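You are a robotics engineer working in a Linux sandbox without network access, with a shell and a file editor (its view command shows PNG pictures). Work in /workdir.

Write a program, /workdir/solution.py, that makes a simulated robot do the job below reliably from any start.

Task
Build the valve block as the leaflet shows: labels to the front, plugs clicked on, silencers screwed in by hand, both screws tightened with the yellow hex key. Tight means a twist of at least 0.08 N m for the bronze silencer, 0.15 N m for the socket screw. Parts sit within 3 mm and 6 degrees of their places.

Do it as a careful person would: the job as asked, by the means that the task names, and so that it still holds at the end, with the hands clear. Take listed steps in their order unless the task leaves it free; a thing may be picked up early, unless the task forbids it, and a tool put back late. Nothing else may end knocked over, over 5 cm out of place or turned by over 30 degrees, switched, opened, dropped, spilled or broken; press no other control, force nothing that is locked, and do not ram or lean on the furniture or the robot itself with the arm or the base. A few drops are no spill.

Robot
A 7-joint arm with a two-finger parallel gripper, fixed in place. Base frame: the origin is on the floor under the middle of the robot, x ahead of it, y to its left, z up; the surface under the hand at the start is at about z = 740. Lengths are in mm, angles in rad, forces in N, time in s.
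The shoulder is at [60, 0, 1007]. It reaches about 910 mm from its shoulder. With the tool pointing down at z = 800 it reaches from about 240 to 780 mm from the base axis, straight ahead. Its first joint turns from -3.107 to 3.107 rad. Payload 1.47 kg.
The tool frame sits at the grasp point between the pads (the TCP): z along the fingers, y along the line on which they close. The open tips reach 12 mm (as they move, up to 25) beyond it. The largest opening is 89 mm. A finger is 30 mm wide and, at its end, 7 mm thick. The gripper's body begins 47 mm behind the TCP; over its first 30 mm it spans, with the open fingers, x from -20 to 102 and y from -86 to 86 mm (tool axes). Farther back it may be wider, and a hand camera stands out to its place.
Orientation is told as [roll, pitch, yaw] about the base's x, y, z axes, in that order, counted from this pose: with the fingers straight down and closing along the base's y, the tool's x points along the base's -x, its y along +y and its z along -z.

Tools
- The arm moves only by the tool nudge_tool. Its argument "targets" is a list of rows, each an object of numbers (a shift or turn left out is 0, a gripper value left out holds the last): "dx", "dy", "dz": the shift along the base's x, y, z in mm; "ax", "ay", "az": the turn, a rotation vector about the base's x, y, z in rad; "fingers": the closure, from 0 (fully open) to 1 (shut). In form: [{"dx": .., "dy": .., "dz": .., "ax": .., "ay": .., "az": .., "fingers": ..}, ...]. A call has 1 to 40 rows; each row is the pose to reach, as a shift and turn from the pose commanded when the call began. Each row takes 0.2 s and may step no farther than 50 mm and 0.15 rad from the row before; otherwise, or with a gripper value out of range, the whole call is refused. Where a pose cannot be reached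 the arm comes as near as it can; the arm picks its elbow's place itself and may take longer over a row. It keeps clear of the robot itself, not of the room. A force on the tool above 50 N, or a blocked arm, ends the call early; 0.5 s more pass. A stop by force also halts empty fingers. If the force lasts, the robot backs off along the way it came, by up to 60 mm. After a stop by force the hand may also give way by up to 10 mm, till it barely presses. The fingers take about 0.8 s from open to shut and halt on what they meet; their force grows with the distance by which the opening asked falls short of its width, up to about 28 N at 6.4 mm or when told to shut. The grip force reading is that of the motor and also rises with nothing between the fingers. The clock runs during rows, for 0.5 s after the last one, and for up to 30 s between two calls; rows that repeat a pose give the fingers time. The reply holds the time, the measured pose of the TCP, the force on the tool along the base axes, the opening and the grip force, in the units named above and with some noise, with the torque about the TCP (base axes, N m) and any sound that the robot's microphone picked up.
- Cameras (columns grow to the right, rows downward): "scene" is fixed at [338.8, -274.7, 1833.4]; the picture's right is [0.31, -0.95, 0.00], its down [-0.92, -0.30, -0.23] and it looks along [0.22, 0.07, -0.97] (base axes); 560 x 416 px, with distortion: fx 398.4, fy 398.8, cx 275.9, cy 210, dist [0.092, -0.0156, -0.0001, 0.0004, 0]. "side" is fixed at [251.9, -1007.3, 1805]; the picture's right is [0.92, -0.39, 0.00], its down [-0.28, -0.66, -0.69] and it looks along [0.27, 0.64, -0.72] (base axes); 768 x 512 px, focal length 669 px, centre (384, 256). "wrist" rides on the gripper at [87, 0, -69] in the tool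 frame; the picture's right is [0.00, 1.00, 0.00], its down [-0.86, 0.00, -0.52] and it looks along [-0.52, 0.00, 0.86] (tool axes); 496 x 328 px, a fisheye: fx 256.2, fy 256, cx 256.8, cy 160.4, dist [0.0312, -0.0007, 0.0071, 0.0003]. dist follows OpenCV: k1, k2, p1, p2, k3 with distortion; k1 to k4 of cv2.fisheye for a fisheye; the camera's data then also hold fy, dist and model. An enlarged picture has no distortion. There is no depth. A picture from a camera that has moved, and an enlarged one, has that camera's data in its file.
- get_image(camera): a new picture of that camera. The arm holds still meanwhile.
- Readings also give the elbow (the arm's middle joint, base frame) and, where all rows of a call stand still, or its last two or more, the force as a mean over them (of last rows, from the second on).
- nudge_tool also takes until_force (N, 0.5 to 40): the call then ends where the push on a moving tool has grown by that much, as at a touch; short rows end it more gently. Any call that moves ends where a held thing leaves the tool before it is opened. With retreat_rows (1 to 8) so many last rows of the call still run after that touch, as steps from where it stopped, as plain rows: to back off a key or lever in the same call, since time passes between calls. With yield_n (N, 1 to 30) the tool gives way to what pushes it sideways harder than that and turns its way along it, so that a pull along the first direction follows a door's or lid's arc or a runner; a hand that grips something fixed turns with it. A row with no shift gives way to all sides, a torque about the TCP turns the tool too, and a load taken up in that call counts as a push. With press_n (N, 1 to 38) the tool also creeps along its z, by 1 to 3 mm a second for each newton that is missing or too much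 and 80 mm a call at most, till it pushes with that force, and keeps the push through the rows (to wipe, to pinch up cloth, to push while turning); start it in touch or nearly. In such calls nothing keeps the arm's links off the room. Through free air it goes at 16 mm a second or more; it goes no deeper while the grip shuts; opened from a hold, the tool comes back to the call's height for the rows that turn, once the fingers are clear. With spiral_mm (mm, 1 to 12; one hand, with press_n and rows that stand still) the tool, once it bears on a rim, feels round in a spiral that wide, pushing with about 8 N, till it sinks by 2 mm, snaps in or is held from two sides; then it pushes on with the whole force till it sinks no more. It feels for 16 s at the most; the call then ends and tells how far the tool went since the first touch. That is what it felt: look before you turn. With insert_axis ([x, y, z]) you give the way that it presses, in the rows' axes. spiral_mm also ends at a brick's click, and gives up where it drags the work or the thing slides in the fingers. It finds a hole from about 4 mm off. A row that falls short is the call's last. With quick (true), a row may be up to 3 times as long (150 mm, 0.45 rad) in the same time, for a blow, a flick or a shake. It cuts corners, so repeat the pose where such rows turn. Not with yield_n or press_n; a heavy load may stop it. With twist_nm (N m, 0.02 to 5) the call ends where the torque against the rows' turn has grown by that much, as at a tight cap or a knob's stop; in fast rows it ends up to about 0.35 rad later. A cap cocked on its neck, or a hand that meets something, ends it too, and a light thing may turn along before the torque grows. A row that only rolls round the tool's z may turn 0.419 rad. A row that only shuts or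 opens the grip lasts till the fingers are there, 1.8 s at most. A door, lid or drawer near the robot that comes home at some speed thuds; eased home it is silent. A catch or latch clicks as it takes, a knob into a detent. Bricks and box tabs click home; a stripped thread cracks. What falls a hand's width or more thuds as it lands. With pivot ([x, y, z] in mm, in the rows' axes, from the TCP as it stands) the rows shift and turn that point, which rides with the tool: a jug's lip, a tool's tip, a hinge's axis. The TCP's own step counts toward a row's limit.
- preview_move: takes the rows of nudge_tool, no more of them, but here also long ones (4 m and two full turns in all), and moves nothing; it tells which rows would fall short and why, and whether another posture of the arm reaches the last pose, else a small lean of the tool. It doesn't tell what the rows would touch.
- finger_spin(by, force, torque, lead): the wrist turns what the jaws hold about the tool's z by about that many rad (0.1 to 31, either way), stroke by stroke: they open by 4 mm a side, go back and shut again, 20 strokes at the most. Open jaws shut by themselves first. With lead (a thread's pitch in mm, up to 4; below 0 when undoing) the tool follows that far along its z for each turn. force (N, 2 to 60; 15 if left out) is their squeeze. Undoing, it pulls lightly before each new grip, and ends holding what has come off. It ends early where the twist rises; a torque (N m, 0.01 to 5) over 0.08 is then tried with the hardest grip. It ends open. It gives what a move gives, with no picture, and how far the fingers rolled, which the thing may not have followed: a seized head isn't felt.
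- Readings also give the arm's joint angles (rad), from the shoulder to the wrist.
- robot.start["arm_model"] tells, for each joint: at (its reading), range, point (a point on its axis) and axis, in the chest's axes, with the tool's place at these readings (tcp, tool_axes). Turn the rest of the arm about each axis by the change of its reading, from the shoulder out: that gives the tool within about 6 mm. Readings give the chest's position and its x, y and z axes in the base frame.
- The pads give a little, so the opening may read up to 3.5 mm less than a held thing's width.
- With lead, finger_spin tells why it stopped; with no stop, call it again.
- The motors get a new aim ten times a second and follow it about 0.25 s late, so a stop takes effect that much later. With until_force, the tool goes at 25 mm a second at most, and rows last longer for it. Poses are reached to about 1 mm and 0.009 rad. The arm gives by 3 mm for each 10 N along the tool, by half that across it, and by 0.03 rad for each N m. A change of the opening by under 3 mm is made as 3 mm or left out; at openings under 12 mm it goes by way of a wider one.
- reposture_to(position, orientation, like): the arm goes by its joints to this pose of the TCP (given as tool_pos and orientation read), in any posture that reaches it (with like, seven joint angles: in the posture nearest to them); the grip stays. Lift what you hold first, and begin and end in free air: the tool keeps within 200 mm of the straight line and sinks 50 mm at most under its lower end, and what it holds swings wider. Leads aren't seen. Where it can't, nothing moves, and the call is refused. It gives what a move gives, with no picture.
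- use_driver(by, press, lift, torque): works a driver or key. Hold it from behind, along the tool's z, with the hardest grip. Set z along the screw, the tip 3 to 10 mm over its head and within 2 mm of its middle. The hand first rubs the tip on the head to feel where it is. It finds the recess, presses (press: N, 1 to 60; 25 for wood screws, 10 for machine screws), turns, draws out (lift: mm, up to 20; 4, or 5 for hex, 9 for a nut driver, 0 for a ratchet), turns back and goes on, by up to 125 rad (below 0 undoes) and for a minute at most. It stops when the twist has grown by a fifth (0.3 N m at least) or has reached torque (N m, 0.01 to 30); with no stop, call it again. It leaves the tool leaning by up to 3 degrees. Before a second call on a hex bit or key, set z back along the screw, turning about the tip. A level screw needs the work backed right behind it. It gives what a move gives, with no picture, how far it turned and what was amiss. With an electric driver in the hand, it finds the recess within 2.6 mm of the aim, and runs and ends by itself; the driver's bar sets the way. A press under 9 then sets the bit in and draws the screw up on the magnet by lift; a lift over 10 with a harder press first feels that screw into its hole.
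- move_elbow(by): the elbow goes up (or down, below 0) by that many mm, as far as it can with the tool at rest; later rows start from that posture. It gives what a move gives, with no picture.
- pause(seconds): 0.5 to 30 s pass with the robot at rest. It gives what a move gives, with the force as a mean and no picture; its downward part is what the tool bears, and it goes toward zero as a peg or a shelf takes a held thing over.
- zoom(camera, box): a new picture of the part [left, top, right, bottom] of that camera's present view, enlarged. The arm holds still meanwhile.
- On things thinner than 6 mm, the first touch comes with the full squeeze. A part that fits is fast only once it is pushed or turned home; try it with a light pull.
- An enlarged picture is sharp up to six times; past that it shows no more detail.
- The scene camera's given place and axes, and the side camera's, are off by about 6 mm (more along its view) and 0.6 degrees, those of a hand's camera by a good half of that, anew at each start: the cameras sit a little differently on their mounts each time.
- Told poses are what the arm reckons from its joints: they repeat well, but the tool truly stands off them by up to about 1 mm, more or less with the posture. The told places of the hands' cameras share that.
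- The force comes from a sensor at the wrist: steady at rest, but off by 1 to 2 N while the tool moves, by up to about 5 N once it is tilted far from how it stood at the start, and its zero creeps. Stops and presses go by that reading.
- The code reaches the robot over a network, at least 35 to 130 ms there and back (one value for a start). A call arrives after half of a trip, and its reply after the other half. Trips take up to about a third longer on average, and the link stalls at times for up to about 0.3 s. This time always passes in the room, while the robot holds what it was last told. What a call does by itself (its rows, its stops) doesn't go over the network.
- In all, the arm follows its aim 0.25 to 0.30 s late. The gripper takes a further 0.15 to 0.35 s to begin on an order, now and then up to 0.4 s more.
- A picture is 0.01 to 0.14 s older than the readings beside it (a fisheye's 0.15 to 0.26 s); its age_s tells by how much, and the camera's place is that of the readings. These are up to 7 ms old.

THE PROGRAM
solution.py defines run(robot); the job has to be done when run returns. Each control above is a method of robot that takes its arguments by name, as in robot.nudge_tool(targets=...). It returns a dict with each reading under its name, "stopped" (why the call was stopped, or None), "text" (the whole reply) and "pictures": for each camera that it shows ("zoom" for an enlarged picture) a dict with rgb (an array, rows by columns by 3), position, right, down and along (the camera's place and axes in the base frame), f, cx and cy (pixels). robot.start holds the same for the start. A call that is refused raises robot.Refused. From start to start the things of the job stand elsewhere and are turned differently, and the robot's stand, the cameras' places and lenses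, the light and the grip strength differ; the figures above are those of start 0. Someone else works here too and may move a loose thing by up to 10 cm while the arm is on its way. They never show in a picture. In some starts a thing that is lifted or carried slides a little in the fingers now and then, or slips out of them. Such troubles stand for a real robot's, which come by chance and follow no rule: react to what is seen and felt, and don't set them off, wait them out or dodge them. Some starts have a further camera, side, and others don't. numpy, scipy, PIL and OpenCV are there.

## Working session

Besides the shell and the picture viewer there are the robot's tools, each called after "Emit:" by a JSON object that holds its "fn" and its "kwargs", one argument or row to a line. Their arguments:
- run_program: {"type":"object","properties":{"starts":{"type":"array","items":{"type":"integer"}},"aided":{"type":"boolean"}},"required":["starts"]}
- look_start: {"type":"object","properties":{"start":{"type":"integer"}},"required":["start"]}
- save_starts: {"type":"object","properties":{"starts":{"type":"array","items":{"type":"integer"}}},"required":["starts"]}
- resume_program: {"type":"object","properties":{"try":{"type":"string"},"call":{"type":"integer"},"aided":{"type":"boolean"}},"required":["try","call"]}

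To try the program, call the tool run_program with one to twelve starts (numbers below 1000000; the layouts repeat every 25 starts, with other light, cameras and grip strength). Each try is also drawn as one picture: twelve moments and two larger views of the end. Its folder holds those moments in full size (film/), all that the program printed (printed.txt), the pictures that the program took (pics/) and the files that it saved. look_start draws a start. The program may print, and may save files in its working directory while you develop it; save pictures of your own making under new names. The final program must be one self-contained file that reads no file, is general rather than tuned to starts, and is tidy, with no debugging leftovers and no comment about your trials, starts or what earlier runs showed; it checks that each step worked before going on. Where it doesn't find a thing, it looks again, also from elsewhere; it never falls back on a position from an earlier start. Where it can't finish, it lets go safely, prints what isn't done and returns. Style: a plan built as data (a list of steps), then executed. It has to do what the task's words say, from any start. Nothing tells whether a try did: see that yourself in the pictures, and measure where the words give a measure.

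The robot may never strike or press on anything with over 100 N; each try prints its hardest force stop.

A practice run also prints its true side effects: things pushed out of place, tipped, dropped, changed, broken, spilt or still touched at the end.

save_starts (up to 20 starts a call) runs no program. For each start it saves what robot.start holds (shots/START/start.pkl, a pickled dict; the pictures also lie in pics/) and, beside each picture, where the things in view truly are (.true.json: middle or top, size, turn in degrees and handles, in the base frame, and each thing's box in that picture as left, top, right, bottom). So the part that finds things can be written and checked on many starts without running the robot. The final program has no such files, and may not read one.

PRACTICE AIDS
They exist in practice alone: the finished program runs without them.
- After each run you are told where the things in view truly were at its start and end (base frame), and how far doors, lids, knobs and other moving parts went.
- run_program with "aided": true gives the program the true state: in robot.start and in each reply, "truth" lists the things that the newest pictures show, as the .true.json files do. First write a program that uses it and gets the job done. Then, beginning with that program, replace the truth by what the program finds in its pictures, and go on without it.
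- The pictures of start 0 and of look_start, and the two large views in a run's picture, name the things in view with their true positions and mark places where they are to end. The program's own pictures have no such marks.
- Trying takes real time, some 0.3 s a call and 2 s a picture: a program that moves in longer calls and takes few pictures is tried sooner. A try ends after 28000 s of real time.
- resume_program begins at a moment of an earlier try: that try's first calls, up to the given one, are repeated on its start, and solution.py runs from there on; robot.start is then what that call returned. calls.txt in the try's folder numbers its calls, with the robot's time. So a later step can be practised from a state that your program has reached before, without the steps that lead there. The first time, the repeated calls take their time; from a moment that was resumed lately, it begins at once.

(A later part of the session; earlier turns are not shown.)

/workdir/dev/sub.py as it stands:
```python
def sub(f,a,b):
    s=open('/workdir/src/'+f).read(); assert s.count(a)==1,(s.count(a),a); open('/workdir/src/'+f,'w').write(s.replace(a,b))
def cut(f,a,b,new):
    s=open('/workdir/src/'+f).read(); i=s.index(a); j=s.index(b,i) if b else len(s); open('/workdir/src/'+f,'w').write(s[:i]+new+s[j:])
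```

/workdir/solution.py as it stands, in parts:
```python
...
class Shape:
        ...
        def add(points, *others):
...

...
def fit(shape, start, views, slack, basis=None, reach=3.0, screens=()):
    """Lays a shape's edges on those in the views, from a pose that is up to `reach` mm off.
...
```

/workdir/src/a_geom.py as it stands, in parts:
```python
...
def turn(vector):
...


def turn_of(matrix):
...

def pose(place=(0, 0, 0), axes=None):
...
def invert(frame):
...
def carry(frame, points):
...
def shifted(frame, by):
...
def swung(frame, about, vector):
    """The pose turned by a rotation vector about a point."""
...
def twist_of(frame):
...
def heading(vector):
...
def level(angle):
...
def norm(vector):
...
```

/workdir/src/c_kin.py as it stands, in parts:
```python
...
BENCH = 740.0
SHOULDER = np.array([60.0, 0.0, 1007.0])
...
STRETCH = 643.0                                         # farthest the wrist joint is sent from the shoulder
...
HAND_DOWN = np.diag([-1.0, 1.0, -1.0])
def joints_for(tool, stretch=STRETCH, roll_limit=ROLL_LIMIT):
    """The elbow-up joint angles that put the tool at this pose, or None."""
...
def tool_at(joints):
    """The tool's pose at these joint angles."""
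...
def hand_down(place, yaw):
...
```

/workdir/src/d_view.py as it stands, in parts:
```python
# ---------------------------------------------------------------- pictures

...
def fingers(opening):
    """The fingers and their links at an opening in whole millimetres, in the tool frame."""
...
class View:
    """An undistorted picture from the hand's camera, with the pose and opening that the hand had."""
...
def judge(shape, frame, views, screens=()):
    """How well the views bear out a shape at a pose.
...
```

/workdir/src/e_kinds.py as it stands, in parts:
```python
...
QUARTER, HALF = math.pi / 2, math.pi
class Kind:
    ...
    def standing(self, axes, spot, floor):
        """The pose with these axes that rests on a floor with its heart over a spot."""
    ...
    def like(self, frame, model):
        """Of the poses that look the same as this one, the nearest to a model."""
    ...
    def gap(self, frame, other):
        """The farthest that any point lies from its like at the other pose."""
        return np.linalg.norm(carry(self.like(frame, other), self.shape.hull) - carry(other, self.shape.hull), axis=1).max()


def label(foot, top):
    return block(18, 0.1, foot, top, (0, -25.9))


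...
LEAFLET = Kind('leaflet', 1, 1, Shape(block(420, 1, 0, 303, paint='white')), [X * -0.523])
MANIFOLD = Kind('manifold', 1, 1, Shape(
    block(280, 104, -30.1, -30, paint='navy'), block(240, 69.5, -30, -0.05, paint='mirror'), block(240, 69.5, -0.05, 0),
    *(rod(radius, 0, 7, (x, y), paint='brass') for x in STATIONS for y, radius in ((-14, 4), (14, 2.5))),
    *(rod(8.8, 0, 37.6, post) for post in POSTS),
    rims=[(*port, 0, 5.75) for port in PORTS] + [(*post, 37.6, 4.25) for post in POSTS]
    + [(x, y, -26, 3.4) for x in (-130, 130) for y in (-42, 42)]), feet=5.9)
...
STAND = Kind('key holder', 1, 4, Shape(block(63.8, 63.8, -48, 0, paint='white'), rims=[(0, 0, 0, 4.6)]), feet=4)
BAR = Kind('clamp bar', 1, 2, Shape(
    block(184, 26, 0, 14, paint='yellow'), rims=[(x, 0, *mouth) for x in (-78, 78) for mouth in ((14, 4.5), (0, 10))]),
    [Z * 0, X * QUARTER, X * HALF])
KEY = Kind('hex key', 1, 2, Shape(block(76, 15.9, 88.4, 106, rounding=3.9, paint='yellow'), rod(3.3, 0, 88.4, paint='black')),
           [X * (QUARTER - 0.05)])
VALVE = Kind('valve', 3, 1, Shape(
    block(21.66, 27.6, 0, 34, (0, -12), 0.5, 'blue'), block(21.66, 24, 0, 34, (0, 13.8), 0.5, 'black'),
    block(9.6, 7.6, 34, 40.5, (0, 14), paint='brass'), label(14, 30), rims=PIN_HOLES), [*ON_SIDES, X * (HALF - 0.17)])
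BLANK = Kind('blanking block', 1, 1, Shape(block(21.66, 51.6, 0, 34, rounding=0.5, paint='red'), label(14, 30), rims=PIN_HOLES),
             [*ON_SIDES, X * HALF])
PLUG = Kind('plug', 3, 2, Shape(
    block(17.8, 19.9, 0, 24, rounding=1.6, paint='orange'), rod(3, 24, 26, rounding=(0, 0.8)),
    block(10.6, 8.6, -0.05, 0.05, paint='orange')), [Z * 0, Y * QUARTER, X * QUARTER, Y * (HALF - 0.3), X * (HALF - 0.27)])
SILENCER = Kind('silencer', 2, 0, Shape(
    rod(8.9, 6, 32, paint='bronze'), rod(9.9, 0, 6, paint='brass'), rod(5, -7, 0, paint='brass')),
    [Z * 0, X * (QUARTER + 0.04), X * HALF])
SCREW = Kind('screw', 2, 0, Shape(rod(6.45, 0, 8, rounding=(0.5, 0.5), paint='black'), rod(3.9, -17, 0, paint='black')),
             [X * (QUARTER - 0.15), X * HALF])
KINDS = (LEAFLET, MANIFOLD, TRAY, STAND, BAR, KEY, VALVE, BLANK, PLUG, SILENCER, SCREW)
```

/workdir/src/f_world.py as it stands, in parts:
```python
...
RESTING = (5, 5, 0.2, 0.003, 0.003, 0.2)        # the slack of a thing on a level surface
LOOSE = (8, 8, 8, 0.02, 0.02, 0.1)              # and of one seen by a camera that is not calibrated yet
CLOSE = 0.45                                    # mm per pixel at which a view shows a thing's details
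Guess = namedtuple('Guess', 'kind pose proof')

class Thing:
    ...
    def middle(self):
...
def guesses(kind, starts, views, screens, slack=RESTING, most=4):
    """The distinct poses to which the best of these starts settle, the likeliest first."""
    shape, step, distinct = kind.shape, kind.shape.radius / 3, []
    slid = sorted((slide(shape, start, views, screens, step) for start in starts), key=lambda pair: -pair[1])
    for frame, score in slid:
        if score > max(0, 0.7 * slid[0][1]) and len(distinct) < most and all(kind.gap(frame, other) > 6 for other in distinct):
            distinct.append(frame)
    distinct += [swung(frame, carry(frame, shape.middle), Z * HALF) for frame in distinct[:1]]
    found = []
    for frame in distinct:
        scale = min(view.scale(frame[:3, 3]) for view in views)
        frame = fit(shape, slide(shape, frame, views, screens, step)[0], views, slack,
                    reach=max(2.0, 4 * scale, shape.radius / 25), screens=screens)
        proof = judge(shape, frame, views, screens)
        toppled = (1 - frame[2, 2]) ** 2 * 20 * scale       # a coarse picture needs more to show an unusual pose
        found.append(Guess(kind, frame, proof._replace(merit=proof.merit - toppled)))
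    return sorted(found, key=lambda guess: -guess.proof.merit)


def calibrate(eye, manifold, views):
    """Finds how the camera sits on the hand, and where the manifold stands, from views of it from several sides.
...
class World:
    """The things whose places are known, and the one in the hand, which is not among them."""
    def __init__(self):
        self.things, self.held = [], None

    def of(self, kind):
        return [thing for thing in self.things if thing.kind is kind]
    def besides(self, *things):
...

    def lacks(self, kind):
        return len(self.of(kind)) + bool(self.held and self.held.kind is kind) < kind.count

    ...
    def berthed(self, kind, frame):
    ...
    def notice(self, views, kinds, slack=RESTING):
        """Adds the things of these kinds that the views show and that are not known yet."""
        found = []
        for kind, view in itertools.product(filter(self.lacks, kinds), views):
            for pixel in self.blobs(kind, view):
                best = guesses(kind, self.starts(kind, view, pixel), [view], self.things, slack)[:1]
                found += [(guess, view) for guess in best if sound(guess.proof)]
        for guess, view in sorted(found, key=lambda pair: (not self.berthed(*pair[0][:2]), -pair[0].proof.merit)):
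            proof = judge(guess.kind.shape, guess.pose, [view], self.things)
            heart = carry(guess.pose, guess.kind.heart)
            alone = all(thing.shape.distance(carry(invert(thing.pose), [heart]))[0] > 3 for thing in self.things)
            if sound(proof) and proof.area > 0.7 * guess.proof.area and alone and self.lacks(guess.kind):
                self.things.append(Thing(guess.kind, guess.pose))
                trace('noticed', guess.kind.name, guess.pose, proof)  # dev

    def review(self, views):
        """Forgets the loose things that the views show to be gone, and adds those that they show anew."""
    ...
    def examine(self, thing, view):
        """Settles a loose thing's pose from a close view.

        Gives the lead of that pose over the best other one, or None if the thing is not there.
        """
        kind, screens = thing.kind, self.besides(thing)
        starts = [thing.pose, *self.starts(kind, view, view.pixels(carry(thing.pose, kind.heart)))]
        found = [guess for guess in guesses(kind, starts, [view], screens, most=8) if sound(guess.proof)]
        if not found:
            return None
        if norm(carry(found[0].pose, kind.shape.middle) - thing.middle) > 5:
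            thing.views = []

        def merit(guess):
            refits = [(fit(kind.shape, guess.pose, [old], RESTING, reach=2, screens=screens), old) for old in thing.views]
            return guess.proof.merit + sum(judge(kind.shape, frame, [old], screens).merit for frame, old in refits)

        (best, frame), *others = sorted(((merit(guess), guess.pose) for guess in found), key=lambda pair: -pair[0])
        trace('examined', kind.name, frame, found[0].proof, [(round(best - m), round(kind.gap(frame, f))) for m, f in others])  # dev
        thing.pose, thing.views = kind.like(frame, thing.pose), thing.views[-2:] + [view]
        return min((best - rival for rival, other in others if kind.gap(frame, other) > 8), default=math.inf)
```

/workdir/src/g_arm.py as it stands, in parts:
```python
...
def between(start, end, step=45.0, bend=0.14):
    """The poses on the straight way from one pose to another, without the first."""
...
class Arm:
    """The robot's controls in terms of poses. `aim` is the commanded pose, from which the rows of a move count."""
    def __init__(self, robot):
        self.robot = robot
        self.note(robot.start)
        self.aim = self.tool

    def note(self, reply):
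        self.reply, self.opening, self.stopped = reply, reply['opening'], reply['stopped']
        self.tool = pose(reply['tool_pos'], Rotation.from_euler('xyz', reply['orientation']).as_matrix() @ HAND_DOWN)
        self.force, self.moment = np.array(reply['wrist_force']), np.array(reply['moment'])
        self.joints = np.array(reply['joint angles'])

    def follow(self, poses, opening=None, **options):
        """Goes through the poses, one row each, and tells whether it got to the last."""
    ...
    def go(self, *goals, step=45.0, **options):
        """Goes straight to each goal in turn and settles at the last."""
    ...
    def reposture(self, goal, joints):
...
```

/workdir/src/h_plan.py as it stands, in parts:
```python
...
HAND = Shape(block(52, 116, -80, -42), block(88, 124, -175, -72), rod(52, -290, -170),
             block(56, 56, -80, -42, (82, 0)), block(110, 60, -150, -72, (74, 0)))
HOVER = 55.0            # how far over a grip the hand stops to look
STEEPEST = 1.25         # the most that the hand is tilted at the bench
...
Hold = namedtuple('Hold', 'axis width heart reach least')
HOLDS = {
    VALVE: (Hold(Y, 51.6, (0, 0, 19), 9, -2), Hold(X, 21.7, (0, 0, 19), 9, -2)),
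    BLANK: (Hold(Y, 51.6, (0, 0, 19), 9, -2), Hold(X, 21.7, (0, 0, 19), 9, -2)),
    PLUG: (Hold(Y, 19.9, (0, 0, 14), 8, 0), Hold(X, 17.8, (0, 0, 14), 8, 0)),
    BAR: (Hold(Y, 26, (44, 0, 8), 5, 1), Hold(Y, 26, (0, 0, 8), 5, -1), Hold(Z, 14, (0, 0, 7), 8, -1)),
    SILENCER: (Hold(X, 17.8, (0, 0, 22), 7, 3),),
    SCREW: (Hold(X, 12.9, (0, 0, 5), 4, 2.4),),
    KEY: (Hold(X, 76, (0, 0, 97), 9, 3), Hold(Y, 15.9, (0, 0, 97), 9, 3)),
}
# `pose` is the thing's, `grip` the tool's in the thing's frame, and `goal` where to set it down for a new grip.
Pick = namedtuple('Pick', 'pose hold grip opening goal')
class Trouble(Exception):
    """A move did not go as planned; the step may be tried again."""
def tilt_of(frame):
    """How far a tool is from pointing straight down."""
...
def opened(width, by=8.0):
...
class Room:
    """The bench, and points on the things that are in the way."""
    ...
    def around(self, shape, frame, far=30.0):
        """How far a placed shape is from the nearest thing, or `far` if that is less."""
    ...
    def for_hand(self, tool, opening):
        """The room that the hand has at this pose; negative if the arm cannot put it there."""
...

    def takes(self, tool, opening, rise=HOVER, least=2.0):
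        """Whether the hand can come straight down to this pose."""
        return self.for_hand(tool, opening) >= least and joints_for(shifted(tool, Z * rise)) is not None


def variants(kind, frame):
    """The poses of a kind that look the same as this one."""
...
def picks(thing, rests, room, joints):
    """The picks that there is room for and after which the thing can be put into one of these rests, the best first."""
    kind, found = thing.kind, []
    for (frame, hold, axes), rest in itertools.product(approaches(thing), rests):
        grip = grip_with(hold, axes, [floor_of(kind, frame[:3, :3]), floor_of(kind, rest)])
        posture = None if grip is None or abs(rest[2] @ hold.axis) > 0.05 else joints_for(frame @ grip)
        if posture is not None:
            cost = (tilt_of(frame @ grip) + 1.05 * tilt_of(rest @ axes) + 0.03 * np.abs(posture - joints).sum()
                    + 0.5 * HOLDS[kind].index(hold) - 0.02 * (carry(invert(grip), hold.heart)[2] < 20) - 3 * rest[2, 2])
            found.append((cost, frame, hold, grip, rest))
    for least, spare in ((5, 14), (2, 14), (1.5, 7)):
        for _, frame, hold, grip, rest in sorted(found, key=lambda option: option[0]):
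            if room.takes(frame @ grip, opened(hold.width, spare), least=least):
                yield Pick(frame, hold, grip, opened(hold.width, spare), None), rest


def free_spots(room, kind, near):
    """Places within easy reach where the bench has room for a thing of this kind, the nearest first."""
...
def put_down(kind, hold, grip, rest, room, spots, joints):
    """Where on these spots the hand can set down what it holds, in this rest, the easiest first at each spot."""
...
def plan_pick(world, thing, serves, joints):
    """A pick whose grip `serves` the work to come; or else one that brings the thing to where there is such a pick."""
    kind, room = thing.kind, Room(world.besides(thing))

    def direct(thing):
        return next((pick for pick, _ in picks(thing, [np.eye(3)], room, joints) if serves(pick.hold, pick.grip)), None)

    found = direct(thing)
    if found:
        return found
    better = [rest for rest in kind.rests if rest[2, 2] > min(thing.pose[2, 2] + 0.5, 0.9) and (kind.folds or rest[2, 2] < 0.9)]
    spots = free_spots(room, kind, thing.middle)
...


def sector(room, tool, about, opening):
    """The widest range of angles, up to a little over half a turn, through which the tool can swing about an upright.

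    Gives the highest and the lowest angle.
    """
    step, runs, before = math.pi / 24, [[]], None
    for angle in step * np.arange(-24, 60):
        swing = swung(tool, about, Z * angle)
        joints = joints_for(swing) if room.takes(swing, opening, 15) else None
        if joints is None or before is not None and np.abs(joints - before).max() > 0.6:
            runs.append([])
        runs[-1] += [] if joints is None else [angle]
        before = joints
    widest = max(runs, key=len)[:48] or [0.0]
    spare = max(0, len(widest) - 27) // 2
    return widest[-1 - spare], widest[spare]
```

```bash
cd /workdir && cat > /tmp/ed1.py <<'EOF'
exec(open('/workdir/dev/sub.py').read())
# kinds: poses that differ by a turn count as distinct
sub('e_kinds.py', '''        return np.linalg.norm(carry(self.like(frame, other), self.shape.hull) - carry(other, self.shape.hull), axis=1).max()
''', '''        return np.linalg.norm(carry(self.like(frame, other), self.shape.hull) - carry(other, self.shape.hull), axis=1).max()

    def apart(self, frame, other):
        """Whether two poses differ by more than a fit would mend."""
        return self.gap(frame, other) > 7 or norm(turn_of(invert(self.like(frame, other)) @ other)) > 0.6
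''')
sub('f_world.py', "all(kind.gap(frame, other) > 6 for other in distinct)", "all(kind.apart(frame, other) for other in distinct)")
sub('f_world.py', "if kind.gap(frame, other) > 8), default", "if kind.apart(frame, other)), default")
sub('f_world.py', "CLOSE = 0.45                                    # mm per pixel at which a view shows a thing's details\n", "")
sub('f_world.py', '''        self.things, self.held = [], None
''', '''        self.things, self.held = [], None
        self.decoys = []        # things that a close look did not bear out
''')
sub('f_world.py', '''            alone = all(thing.shape.distance(carry(invert(thing.pose), [heart]))[0] > 3 for thing in self.things)
''', '''            others = self.things + [decoy for decoy in self.decoys if decoy.kind is guess.kind]
            alone = all(thing.shape.distance(carry(invert(thing.pose), [heart]))[0] > 3 for thing in others)
''')
sub('f_world.py', '''        if not found:
            return None
''', '''        if not found:
            self.things.remove(thing)
            self.decoys += [] if thing.views or self.berthed(kind, thing.pose) else [thing]
            return None
''')
sub('f_world.py', '''        Gives the lead of that pose over the best other one, or None if the thing is not there.
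''', '''        Gives the lead of that pose over the best other one. If the thing is not there, forgets it and gives None.
''')
sub('f_world.py', '''    def lacks(self, kind):''', '''    def loose(self, kind):
        return [thing for thing in self.of(kind) if not thing.fixed]

    def mounted(self, kind, seat):
        """The thing of this kind that has been mounted at a seat, or None."""
        return next((thing for thing in self.of(kind) if thing.fixed and norm((thing.pose - seat)[:2, 3]) < 8), None)

    def lacks(self, kind):''')
# arm: remember sounds
sub('g_arm.py', '''        self.robot = robot
''', '''        self.robot, self.heard = robot, []
''')
sub('g_arm.py', '''        self.joints = np.array(reply['joint angles'])
''', '''        self.joints = np.array(reply['joint angles'])
        self.heard += [line for line in reply['text'].splitlines() if line.startswith('heard')]
''')
cut('h_plan.py', 'HOLDS = {', '# `pose` is', '''HOLDS = {
    VALVE: (Hold(Y, 52, (0, 0, 19), 9, -2), Hold(X, 22, (0, 0, 19), 9, -2)),
    BLANK: (Hold(Y, 52, (0, 0, 19), 9, -2), Hold(X, 22, (0, 0, 19), 9, -2)),
    PLUG: (Hold(Y, 20, (0, 0, 14), 8, 0), Hold(X, 18, (0, 0, 14), 8, 0)),
    BAR: (Hold(Y, 26, (44, 0, 8), 5, 1), Hold(Y, 26, (0, 0, 8), 5, -1), Hold(Z, 14, (0, 0, 7), 8, -1)),
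    SILENCER: (Hold(X, 18, (0, 0, 23), 7, 3),),
    SCREW: (Hold(X, 13, (0, 0, 5), 4, 2.4),),
    KEY: (Hold(X, 76, (0, 0, 97), 9, 3), Hold(Y, 16, (0, 0, 97), 9, 3)),
}
''')
cut('h_plan.py', "        if posture is not None:\n            cost", "    for least, spare in", '''        if posture is not None and HAND.distance(carry(invert(grip), kind.shape.hull)).min() > 3:
            cost = (tilt_of(frame @ grip) + 1.05 * tilt_of(rest @ axes) + 0.03 * np.abs(posture - joints).sum()
                    + 0.5 * HOLDS[kind].index(hold) + 0.2 * (kind.folds == 1 and grip[0, 0] < 0) - 3 * rest[2, 2])
            found.append((cost, frame, hold, grip, rest))
''')
sub('h_plan.py', '''    kind, room = thing.kind, Room(world.besides(thing))

    def direct(thing):
        return next((pick for pick, _ in picks(thing, [np.eye(3)], room, joints) if serves(pick.hold, pick.grip)), None)
''', '''    kind, room, refused = thing.kind, Room(world.besides(thing)), set()

    def direct(thing):
        for pick, _ in picks(thing, [np.eye(3)], room, joints):
            way = (pick.hold.width, *np.round(pick.grip, 2).ravel())
            if way not in refused and serves(pick.hold, pick.grip):
                return pick
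            refused.add(way)
        return None
''')
sub('h_plan.py', '''    def takes(self, tool, opening''', '''    def for_load(self, tool, opening, load):
        """The room that the hand has, with the things that it holds placed in the tool frame."""
        parts = [Placed(HAND, np.eye(4)), Placed(fingers(round(opening)), np.eye(4)), *load]
        return min(self.around(shape, tool @ frame) for shape, frame in parts)

    def takes(self, tool, opening''')
cut('h_plan.py', 'def sector(', None, '''def sector(room, tool, about, opening):
    """The widest range of angles, up to a little over half a turn, through which the tool can swing about an upright.

    Gives the highest and the lowest angle.
    """
    step, runs, before = math.pi / 24, [[]], None
    for angle in step * np.arange(-24, 60):
        swing = swung(tool, about, Z * angle)
        joints = joints_for(swing) if room.takes(swing, opening, 25) else None
        if joints is None or before is not None and np.abs(joints - before).max() > 0.6:
            runs.append([])
        runs[-1] += [] if joints is None else [angle]
        before = joints
    widest = max(runs, key=len)[:48] or [0.0]
    spare = max(0, len(widest) - 29) // 2
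    return widest[-1 - spare], widest[spare]


def seat_for(room, kind, seat, hold, grip):
    """The like of a seat at which there is room to mount a thing with this grip, and to turn it; or None."""
    if kind in (SILENCER, SCREW, KEY):
        high, low = sector(room, seat @ grip, seat[:3, 3], opened(hold.width) if kind is not KEY else hold.width)
        return swung(seat, seat[:3, 3], Z * high) if high - low > (2.0 if kind is KEY else 0.7) else None
    if hold is not HOLDS[kind][0] or tilt_of(seat @ grip) > 0.2 or kind is BAR and grip[0, 0] < 0:
        return None
    return next((frame for frame in sorted(variants(kind, seat), key=lambda frame: -(frame @ grip)[:3, 0] @ seat[:3, 0])
                 if room.takes(frame @ grip, opened(hold.width))), None)


def route(room, start, goal, joints, opening, load):
    """The lowest clear way between two poses: straight up to one pose, by the joints to another, and straight down.

    Gives those two poses, or None.
    """
    def lowest(tool):
        parts = [Placed(HAND, np.eye(4)), Placed(fingers(round(opening)), np.eye(4)), *load]
        return min(carry(tool @ frame, shape.hull)[:, 2].min() for shape, frame in parts)

    def raised(tool, height):
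        up, inward = shifted(tool, Z * max(height - lowest(tool), 0)), -level(heading(tool[:3, 3] - SHOULDER))
        drawn = (shifted(up, inward * by) for by in range(0, 240, 12))
        return tool if height < lowest(tool) + 3 else next((each for each in drawn if joints_for(each, roll_limit=4) is not None), None)

    def clear(tools, least):
        return all(room.for_load(tool, opening, load) >= least and lowest(tool) > BENCH + 10 for tool in tools)

    margins = [min(room.for_load(end, opening, load) - 1, 8) for end in (start, goal)]
    for height in BENCH + np.arange(55, 400, 22):
        first, last = raised(start, height), raised(goal, height)
        if first is None or last is None or joints_for(last) is None:
            continue
        before = joints if first is start else joints_for(first, roll_limit=4)
        swing = joints_for(last) - before
        shares = np.linspace(0, 1, 2 + int(norm(swing * [30, 30, 15, 25, 12, 15, 8])))
        if (clear(between(start, first, 15), margins[0]) and clear(between(goal, last, 15), margins[1])
                and clear((tool_at(before + share * swing) for share in shares), 12)):
            return first, last
    return None


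def viewpoints(point, distance, side, joints):
    """Poses from which the hand's camera sees a point from a distance, and from one side if given; the best first."""
    found = []
    for step, nod, lean in itertools.product(range(16), (0, 0.3, -0.3), (0, 0.35, 0.7)):
        axes = turn(np.cross(level(heading(point - SHOULDER)), Z) * lean) @ turn(Z * step * math.pi / 8) @ HAND_DOWN @ turn(Y * nod)
        tool = pose(point - axes @ (CAMERA + distance * SIGHT), axes)
        posture = joints_for(tool, STRETCH - 5)
        if posture is not None:
            wanted = -Z if side is None else -0.8 * Z - 0.6 * level(side)
            found.append((norm(axes @ SIGHT - wanted) * (1 if side is None else 3) + 0.6 * tilt_of(tool)
                          + 0.05 * np.abs(posture - joints).sum(), tool))
    return [tool for _, tool in sorted(found, key=lambda pair: pair[0])]
''')
sub('h_plan.py', "HOVER = 55.0 ", "CAMERA = np.array([87.0, 0.0, -69.0])\nSIGHT = np.array([-0.36, 0.0, 0.933])       # a line of sight from the camera that passes the fingers\nHOVER = 55.0 ")
EOF
python3 /tmp/ed1.py
cat > src/i_hand.py <<'EOF'
# ---------------------------------------------------------------- looking, moving and picking

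WIDE = [115, 0, 399, 220]       # the part of the hand camera's picture that lies in front of the fingers


def lookout(x, y, yaw, lean=0.0):
    return pose((x, y, 1065 + 40 * lean), turn(Y * -lean) @ hand_down(Z, yaw)[:3, :3])


# Rounds of poses, each of which shows the bench in another way. The first pose faces the leaflet.
ROUNDS = [[lookout(560, 80 * way, -QUARTER * way, 0.8), lookout(562, 270 * way, QUARTER * way), lookout(600, 10 * way, QUARTER * way),
           lookout(562, -250 * way, QUARTER * way), lookout(540, -469 * way, QUARTER * way, 0.2)] for way in (1, -1)]
ROUNDS.append([lookout(400, y, math.copysign(QUARTER, y)) for y in (480, 230, 1, -230, -480)])


def squared(frame, hold):
    """A thing's pose in the tool frame once the pads have centred it and set it square between them."""
    axis = frame[:3, :3] @ hold.axis
    frame = swung(frame, carry(frame, hold.heart), np.cross(axis, Y * np.sign(axis[1])))
    return shifted(frame, -Y * carry(frame, hold.heart)[1])


class Hand:
    """Finds things, and picks them up and sets them down. `in_hand` is the held thing's pose in the tool frame."""

    def __init__(self, robot):
        self.arm, self.world = Arm(robot), World()
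        self.eye = Eye(robot.start['pictures']['wrist'], self.arm.tool)
        self.hold = self.in_hand = None

    @property
    def load(self):
        return [Placed(self.world.held.shape, self.in_hand)] if self.world.held else []

    @property
    def held_pose(self):
        return self.arm.tool @ self.in_hand

    def check_grip(self):
        held = self.world.held
        if held and self.arm.opening < self.hold.width - 4.5:
            self.world.held = None
            self.world.lost_at = np.r_[self.arm.tool[:2, 3], BENCH]
            raise Trouble(f'the {held.kind.name} slipped out of the fingers')

    def move(self, *goals, **options):
        """Goes straight through the goals, where nothing should be in the way."""
        arrived = self.arm.go(*goals, **options)
        self.check_grip()
        if not arrived:
            raise Trouble(f'the hand did not get there: {self.arm.stopped}')

    def rise(self, by=HOVER, **options):
        goals = (shifted(self.arm.aim, Z * by * share) for share in (1, 0.7, 0.4))
        self.move(next((goal for goal in goals if joints_for(goal, roll_limit=4) is not None), self.arm.aim), **options)

    def travel(self, goal, opening=None):
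        """Takes the hand to a pose, over whatever is in the way."""
        arm, room, posture = self.arm, Room(self.world.things), joints_for(goal)
        widest = max(arm.opening, opening or 0)
        if posture is None:
            raise Trouble('a pose is out of reach')
        if np.abs(posture - arm.joints)[[0, 1, 3, 5, 6]].max() < 0.5 and all(
                room.for_load(tool, widest, self.load) > 6 for tool in between(arm.aim, goal, 15)):
            return self.move(goal, opening=opening)
        way = route(room, arm.aim, goal, arm.joints, widest, self.load)
        if way is None:
            raise Trouble('there is no clear way for the hand')
        first, last = way
        if first is not arm.aim:
            self.move(first)
        try:
            arrived = arm.reposture(last, joints_for(last))
        except arm.robot.Refused:
            arrived = self.detour(last)
        self.check_grip()
        if not arrived:
            raise Trouble(f'the hand did not get there: {arm.stopped}')
        return self.move(goal, opening=opening)

    def detour(self, goal):
        """Changes the posture high over the middle of the bench, for a move too wide to be made in one."""
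        start, end = joints_for(self.arm.aim, roll_limit=4), joints_for(goal)
        high = joints_for(lookout(520, 0, QUARTER))
        high[[0, 6]] = (start + end)[[0, 6]] / 2
        return self.arm.reposture(tool_at(high), high) and self.arm.reposture(goal, end)

    def picture(self, box):
        picture = self.arm.robot.zoom(camera='wrist', box=box)['pictures']['zoom']
        view = View(picture, self.arm.tool, self.arm.opening, self.eye)
        trace('view', view)  # dev
        return view

    def photo(self, point, radius):
        return self.picture(self.eye.box(carry(invert(self.arm.tool @ self.eye.mount), point), radius))

    def view_from(self, tool):
        self.travel(tool)
        return self.picture(WIDE)

    def look_at(self, point, radius, distance, side=None):
        room = Room(self.world.things)
        for farther in (1, 1.3, 1.7):
            for tool in viewpoints(point, distance * farther, side, self.arm.joints):
                if room.for_hand(tool, self.arm.opening) > 18 and room.for_load(tool, self.arm.opening, self.load) > 18:
                    self.travel(tool)
                    return self.photo(point, radius)
        raise Trouble('there is no room to look from')

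    def look_round(self):
        """Finds the manifold and the leaflet, calibrates the camera on the manifold, and then finds the rest."""
        world, views = self.world, []
        world.things = []
        for tools in ROUNDS:
            views += [self.view_from(tool) for tool in tools]
            colour = np.median(np.vstack([view.rgb.reshape(-1, 3) for view in views[1:5]]), axis=0)
            self.eye.cast = (colour / colour[1]).astype(np.float32)
            world.notice(views[-len(tools):], (LEAFLET, MANIFOLD, STAND, KEY), LOOSE)
            if world.of(MANIFOLD) and world.of(LEAFLET):
                break
        else:
            raise Trouble('the manifold or the leaflet is not to be seen')
        (manifold,), (leaflet,) = world.of(MANIFOLD), world.of(LEAFLET)
        along = heading(manifold.pose[:, 0])
        close = [self.look_at(carry(manifold.pose, (x, 0, 0)), 0.5 * distance, distance, along + side)
                 for x, distance, side in ((0, 270, 0.6), (50, 190, -0.3), (0, 270, HALF - 0.6), (-50, 190, HALF + 0.3))]
        manifold.pose = guesses(MANIFOLD, [manifold.pose], close[::2], (), LOOSE)[0].pose
        disagreement = calibrate(self.eye, manifold, close)
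        trace('calibrated', disagreement, manifold.pose, self.eye.mount)  # dev
        if disagreement > 1.2:
            raise Trouble('the views of the manifold disagree')
        leaflet.pose = guesses(LEAFLET, [LEAFLET.standing(leaflet.pose[:3, :3], leaflet.middle, BENCH)], views, (), most=1)[0].pose
        leaflet.fixed = True
        world.things = [manifold, leaflet]
        world.review(views)
        self.search(KINDS, ROUNDS[1:2])

    def search(self, kinds, rounds=ROUNDS):
        """Looks for the missing things of these kinds: first where one was lost, then all over the bench."""
        spot, self.world.lost_at = self.world.lost_at, None
        looks = [functools.partial(self.look_at, spot, 150, 310, side) for side in (QUARTER, -QUARTER) if spot is not None]
        for look in looks + [functools.partial(self.view_from, tool) for tools in rounds for tool in tools]:
            if not any(map(self.world.lacks, kinds)):
                break
            self.world.review([look()])

    def choose(self, kind, serves):
        """The loose thing of a kind that is easiest to pick, and the pick for it, which may be None."""
        if self.world.lost_at is not None or not self.world.loose(kind):
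            self.search([kind])
        things = sorted(self.world.loose(kind), key=lambda thing: (thing.failures, norm(thing.middle - self.arm.tool[:3, 3])))
        if not things:
            raise Trouble(f'no {kind.name} is to be seen')
        plans = [(thing, plan_pick(self.world, thing, serves, self.arm.joints)) for thing in things]
        return min(plans, key=lambda plan: (plan[0].failures, plan[1] is None, bool(plan[1]) and plan[1].goal is not None))

    def home_in(self, thing, pick, serves):
        """Looks closely at a thing till its pose is certain, and ends over it with the pick to make."""
        side, lead = None, math.inf
        for _ in range(6):
            if pick and lead >= 15:
                self.travel(shifted(pick.pose @ pick.grip, Z * HOVER), pick.opening)
                view = self.photo(thing.middle, thing.shape.radius + 22)
            else:
                side = heading(thing.pose[:, 1]) + 0.4 if side is None else side + HALF * 0.8
                view = self.look_at(thing.middle, thing.shape.radius + 22, 130 + thing.shape.radius, side)
            spot, lead = np.r_[thing.middle[:2], BENCH], self.world.examine(thing, view)
            if lead is None:
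                self.world.lost_at = spot
                raise Trouble(f'the {thing.kind.name} is not where it was')
            pick = plan_pick(self.world, thing, serves, self.arm.joints)
            if lead >= 15 and pick is None:
                break
            if lead >= 15 and norm(twist_of(invert(shifted(pick.pose @ pick.grip, Z * HOVER)) @ view.tool) * LEVER) < 15:
                return pick
        thing.failures += 1
        raise Trouble(f'no sure way to pick the {thing.kind.name} was found')

    def take(self, thing, pick):
        """Comes down on a thing, makes sure that it is still there, grips it and lifts it."""
        arm, kind, tool, screens = self.arm, thing.kind, pick.pose @ pick.grip, self.world.besides(thing)
        self.move(shifted(tool, Z * HOVER), opening=pick.opening)
        there = arm.go(tool, step=5, until_force=4)
        if there:
            view = self.photo(thing.middle, thing.shape.radius + 8)
            frame = fit(thing.shape, pick.pose, [view], RESTING, screens=screens)
            proof = judge(thing.shape, frame, [view], screens)
            trace('before closing', proof, kind.gap(frame, pick.pose))  # dev
            there = proof.paint > 0.6 and proof.edges > 0.45 and kind.gap(frame, pick.pose) < 3.5
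        if there:
            arm.grip(0)
            there = -4 < arm.opening - pick.hold.width < 1.6
        if not there:
            thing.failures += 0.4
            arm.grip(max(pick.opening, opened(arm.opening)))
            self.move(shifted(arm.aim, Z * (tool[2, 3] + HOVER - arm.aim[2, 3])))
            raise Trouble(f'the fingers did not find the {kind.name} as it was seen')
        self.world.things.remove(thing)
        thing.pose, thing.views = pick.pose, []
        self.world.held, self.hold, self.in_hand = thing, pick.hold, squared(invert(arm.tool) @ frame, pick.hold)
        self.rise()

    def sight_held(self, view, height_known=False):
        """Corrects the held thing's pose from a view. It may have slid and turned between the pads."""
        shape, frame, screens = self.world.held.shape, view.tool @ self.in_hand, self.world.things
        across = view.tool[:3, 1]
        basis = pose(frame[:3, 3], np.c_[np.cross(across, Z), across, Z])
        firm = (2, 0.5, 0.1 if height_known else 0.3, 0.004, 0.02, 0.004)
        loose = (4, 0.5, 0.1 if height_known else 4, 0.004, 0.1, 0.004)
        found = [fit(shape, frame, [view], firm, basis, 2, screens)]
        merit = judge(shape, found[0], [view], screens)
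        if merit.edges < 0.8:
            found += [fit(shape, swung(shifted(frame, Z * -drop), view.tool[:3, 3], across * angle), [view], loose, basis, 4, screens)
                      for drop in ((0,) if height_known else (0, 4, 8)) for angle in (0, -0.12, 0.12)]
        proofs = [judge(shape, each, [view], screens) for each in found]
        best = int(np.argmax([proof.merit + 25 * (not index) for index, proof in enumerate(proofs)]))
        trace('held', best, twist_of(invert(frame) @ found[best]), proofs[0], proofs[best])  # dev
        self.in_hand = invert(view.tool) @ found[best]

    def bring(self, frame, **options):
        """Takes the held thing straight to a pose, and makes up for what the arm falls short of it."""
        self.move(frame @ invert(self.in_hand), **options)
        short = (frame - self.held_pose)[:3, 3] * (1, 1, 0)
        if norm(short) > 0.35:
            self.move(shifted(self.arm.aim, short))

    def feel_down(self, depth, force=3.0, step=1.2):
        """Lowers the hand till it bears on something, by a depth at most. Tells whether it does."""
        bears = not self.arm.go(shifted(self.arm.aim, Z * -depth), step=step, until_force=force)
        self.check_grip()
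        return bears

    def let_go(self, frame, rise=HOVER):
        """Opens the fingers from a thing that now stands at this pose, and lifts the hand off."""
        thing, self.world.held = self.world.held, None
        thing.pose = frame
        self.world.things.append(thing)
        self.arm.grip(opened(self.hold.width))
        self.rise(rise)
        return thing

    def set_down(self, goal):
        held = self.world.held
        self.travel(shifted(goal, Z * 30) @ invert(self.in_hand))
        self.sight_held(self.photo(carry(self.held_pose, held.shape.middle), held.shape.radius + 10))
        if self.arm.go(shifted(goal, Z * 5) @ invert(self.in_hand), step=4, until_force=4):
            self.feel_down(12)
        self.check_grip()
        self.let_go(held.kind.standing(goal[:3, :3], carry(self.held_pose, held.kind.heart), BENCH))

    def set_aside(self):
        """Puts what the hand holds on a free spot of the bench."""
        kind, room, grip = self.world.held.kind, Room(self.world.things), invert(self.in_hand)
        spots = free_spots(room, kind, self.arm.tool[:3, 3])
        rests = [turn(Z * heading(self.hold.axis[:2])) @ turn(Z * -QUARTER) @ rest for rest in kind.rests] if not kind.folds else kind.rests
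        for rest in rests:
            for goal in put_down(kind, self.hold, grip, rest, room, spots, self.arm.joints):
                return self.set_down(goal)
        raise Trouble(f'there is no place to put the {kind.name} down')

    def fetch(self, kind, serves):
        """Ends with a thing of this kind in a grip that serves, by way of other grips if need be."""
        if self.world.held and (self.world.held.kind is not kind or not serves(self.hold, invert(self.in_hand))):
            self.set_aside()
        for _ in range(5):
            if self.world.held:
                return
            thing, pick = self.choose(kind, serves)
            pick = self.home_in(thing, pick, serves)
            trace('pick', kind.name, pick.pose, pick.hold.width, pick.grip, pick.goal)  # dev
            self.take(thing, pick)
            if pick.goal is not None:
                self.set_down(pick.goal)
        raise Trouble(f'no grip on the {kind.name} would serve')


EOF
```

```text
(no output)
```

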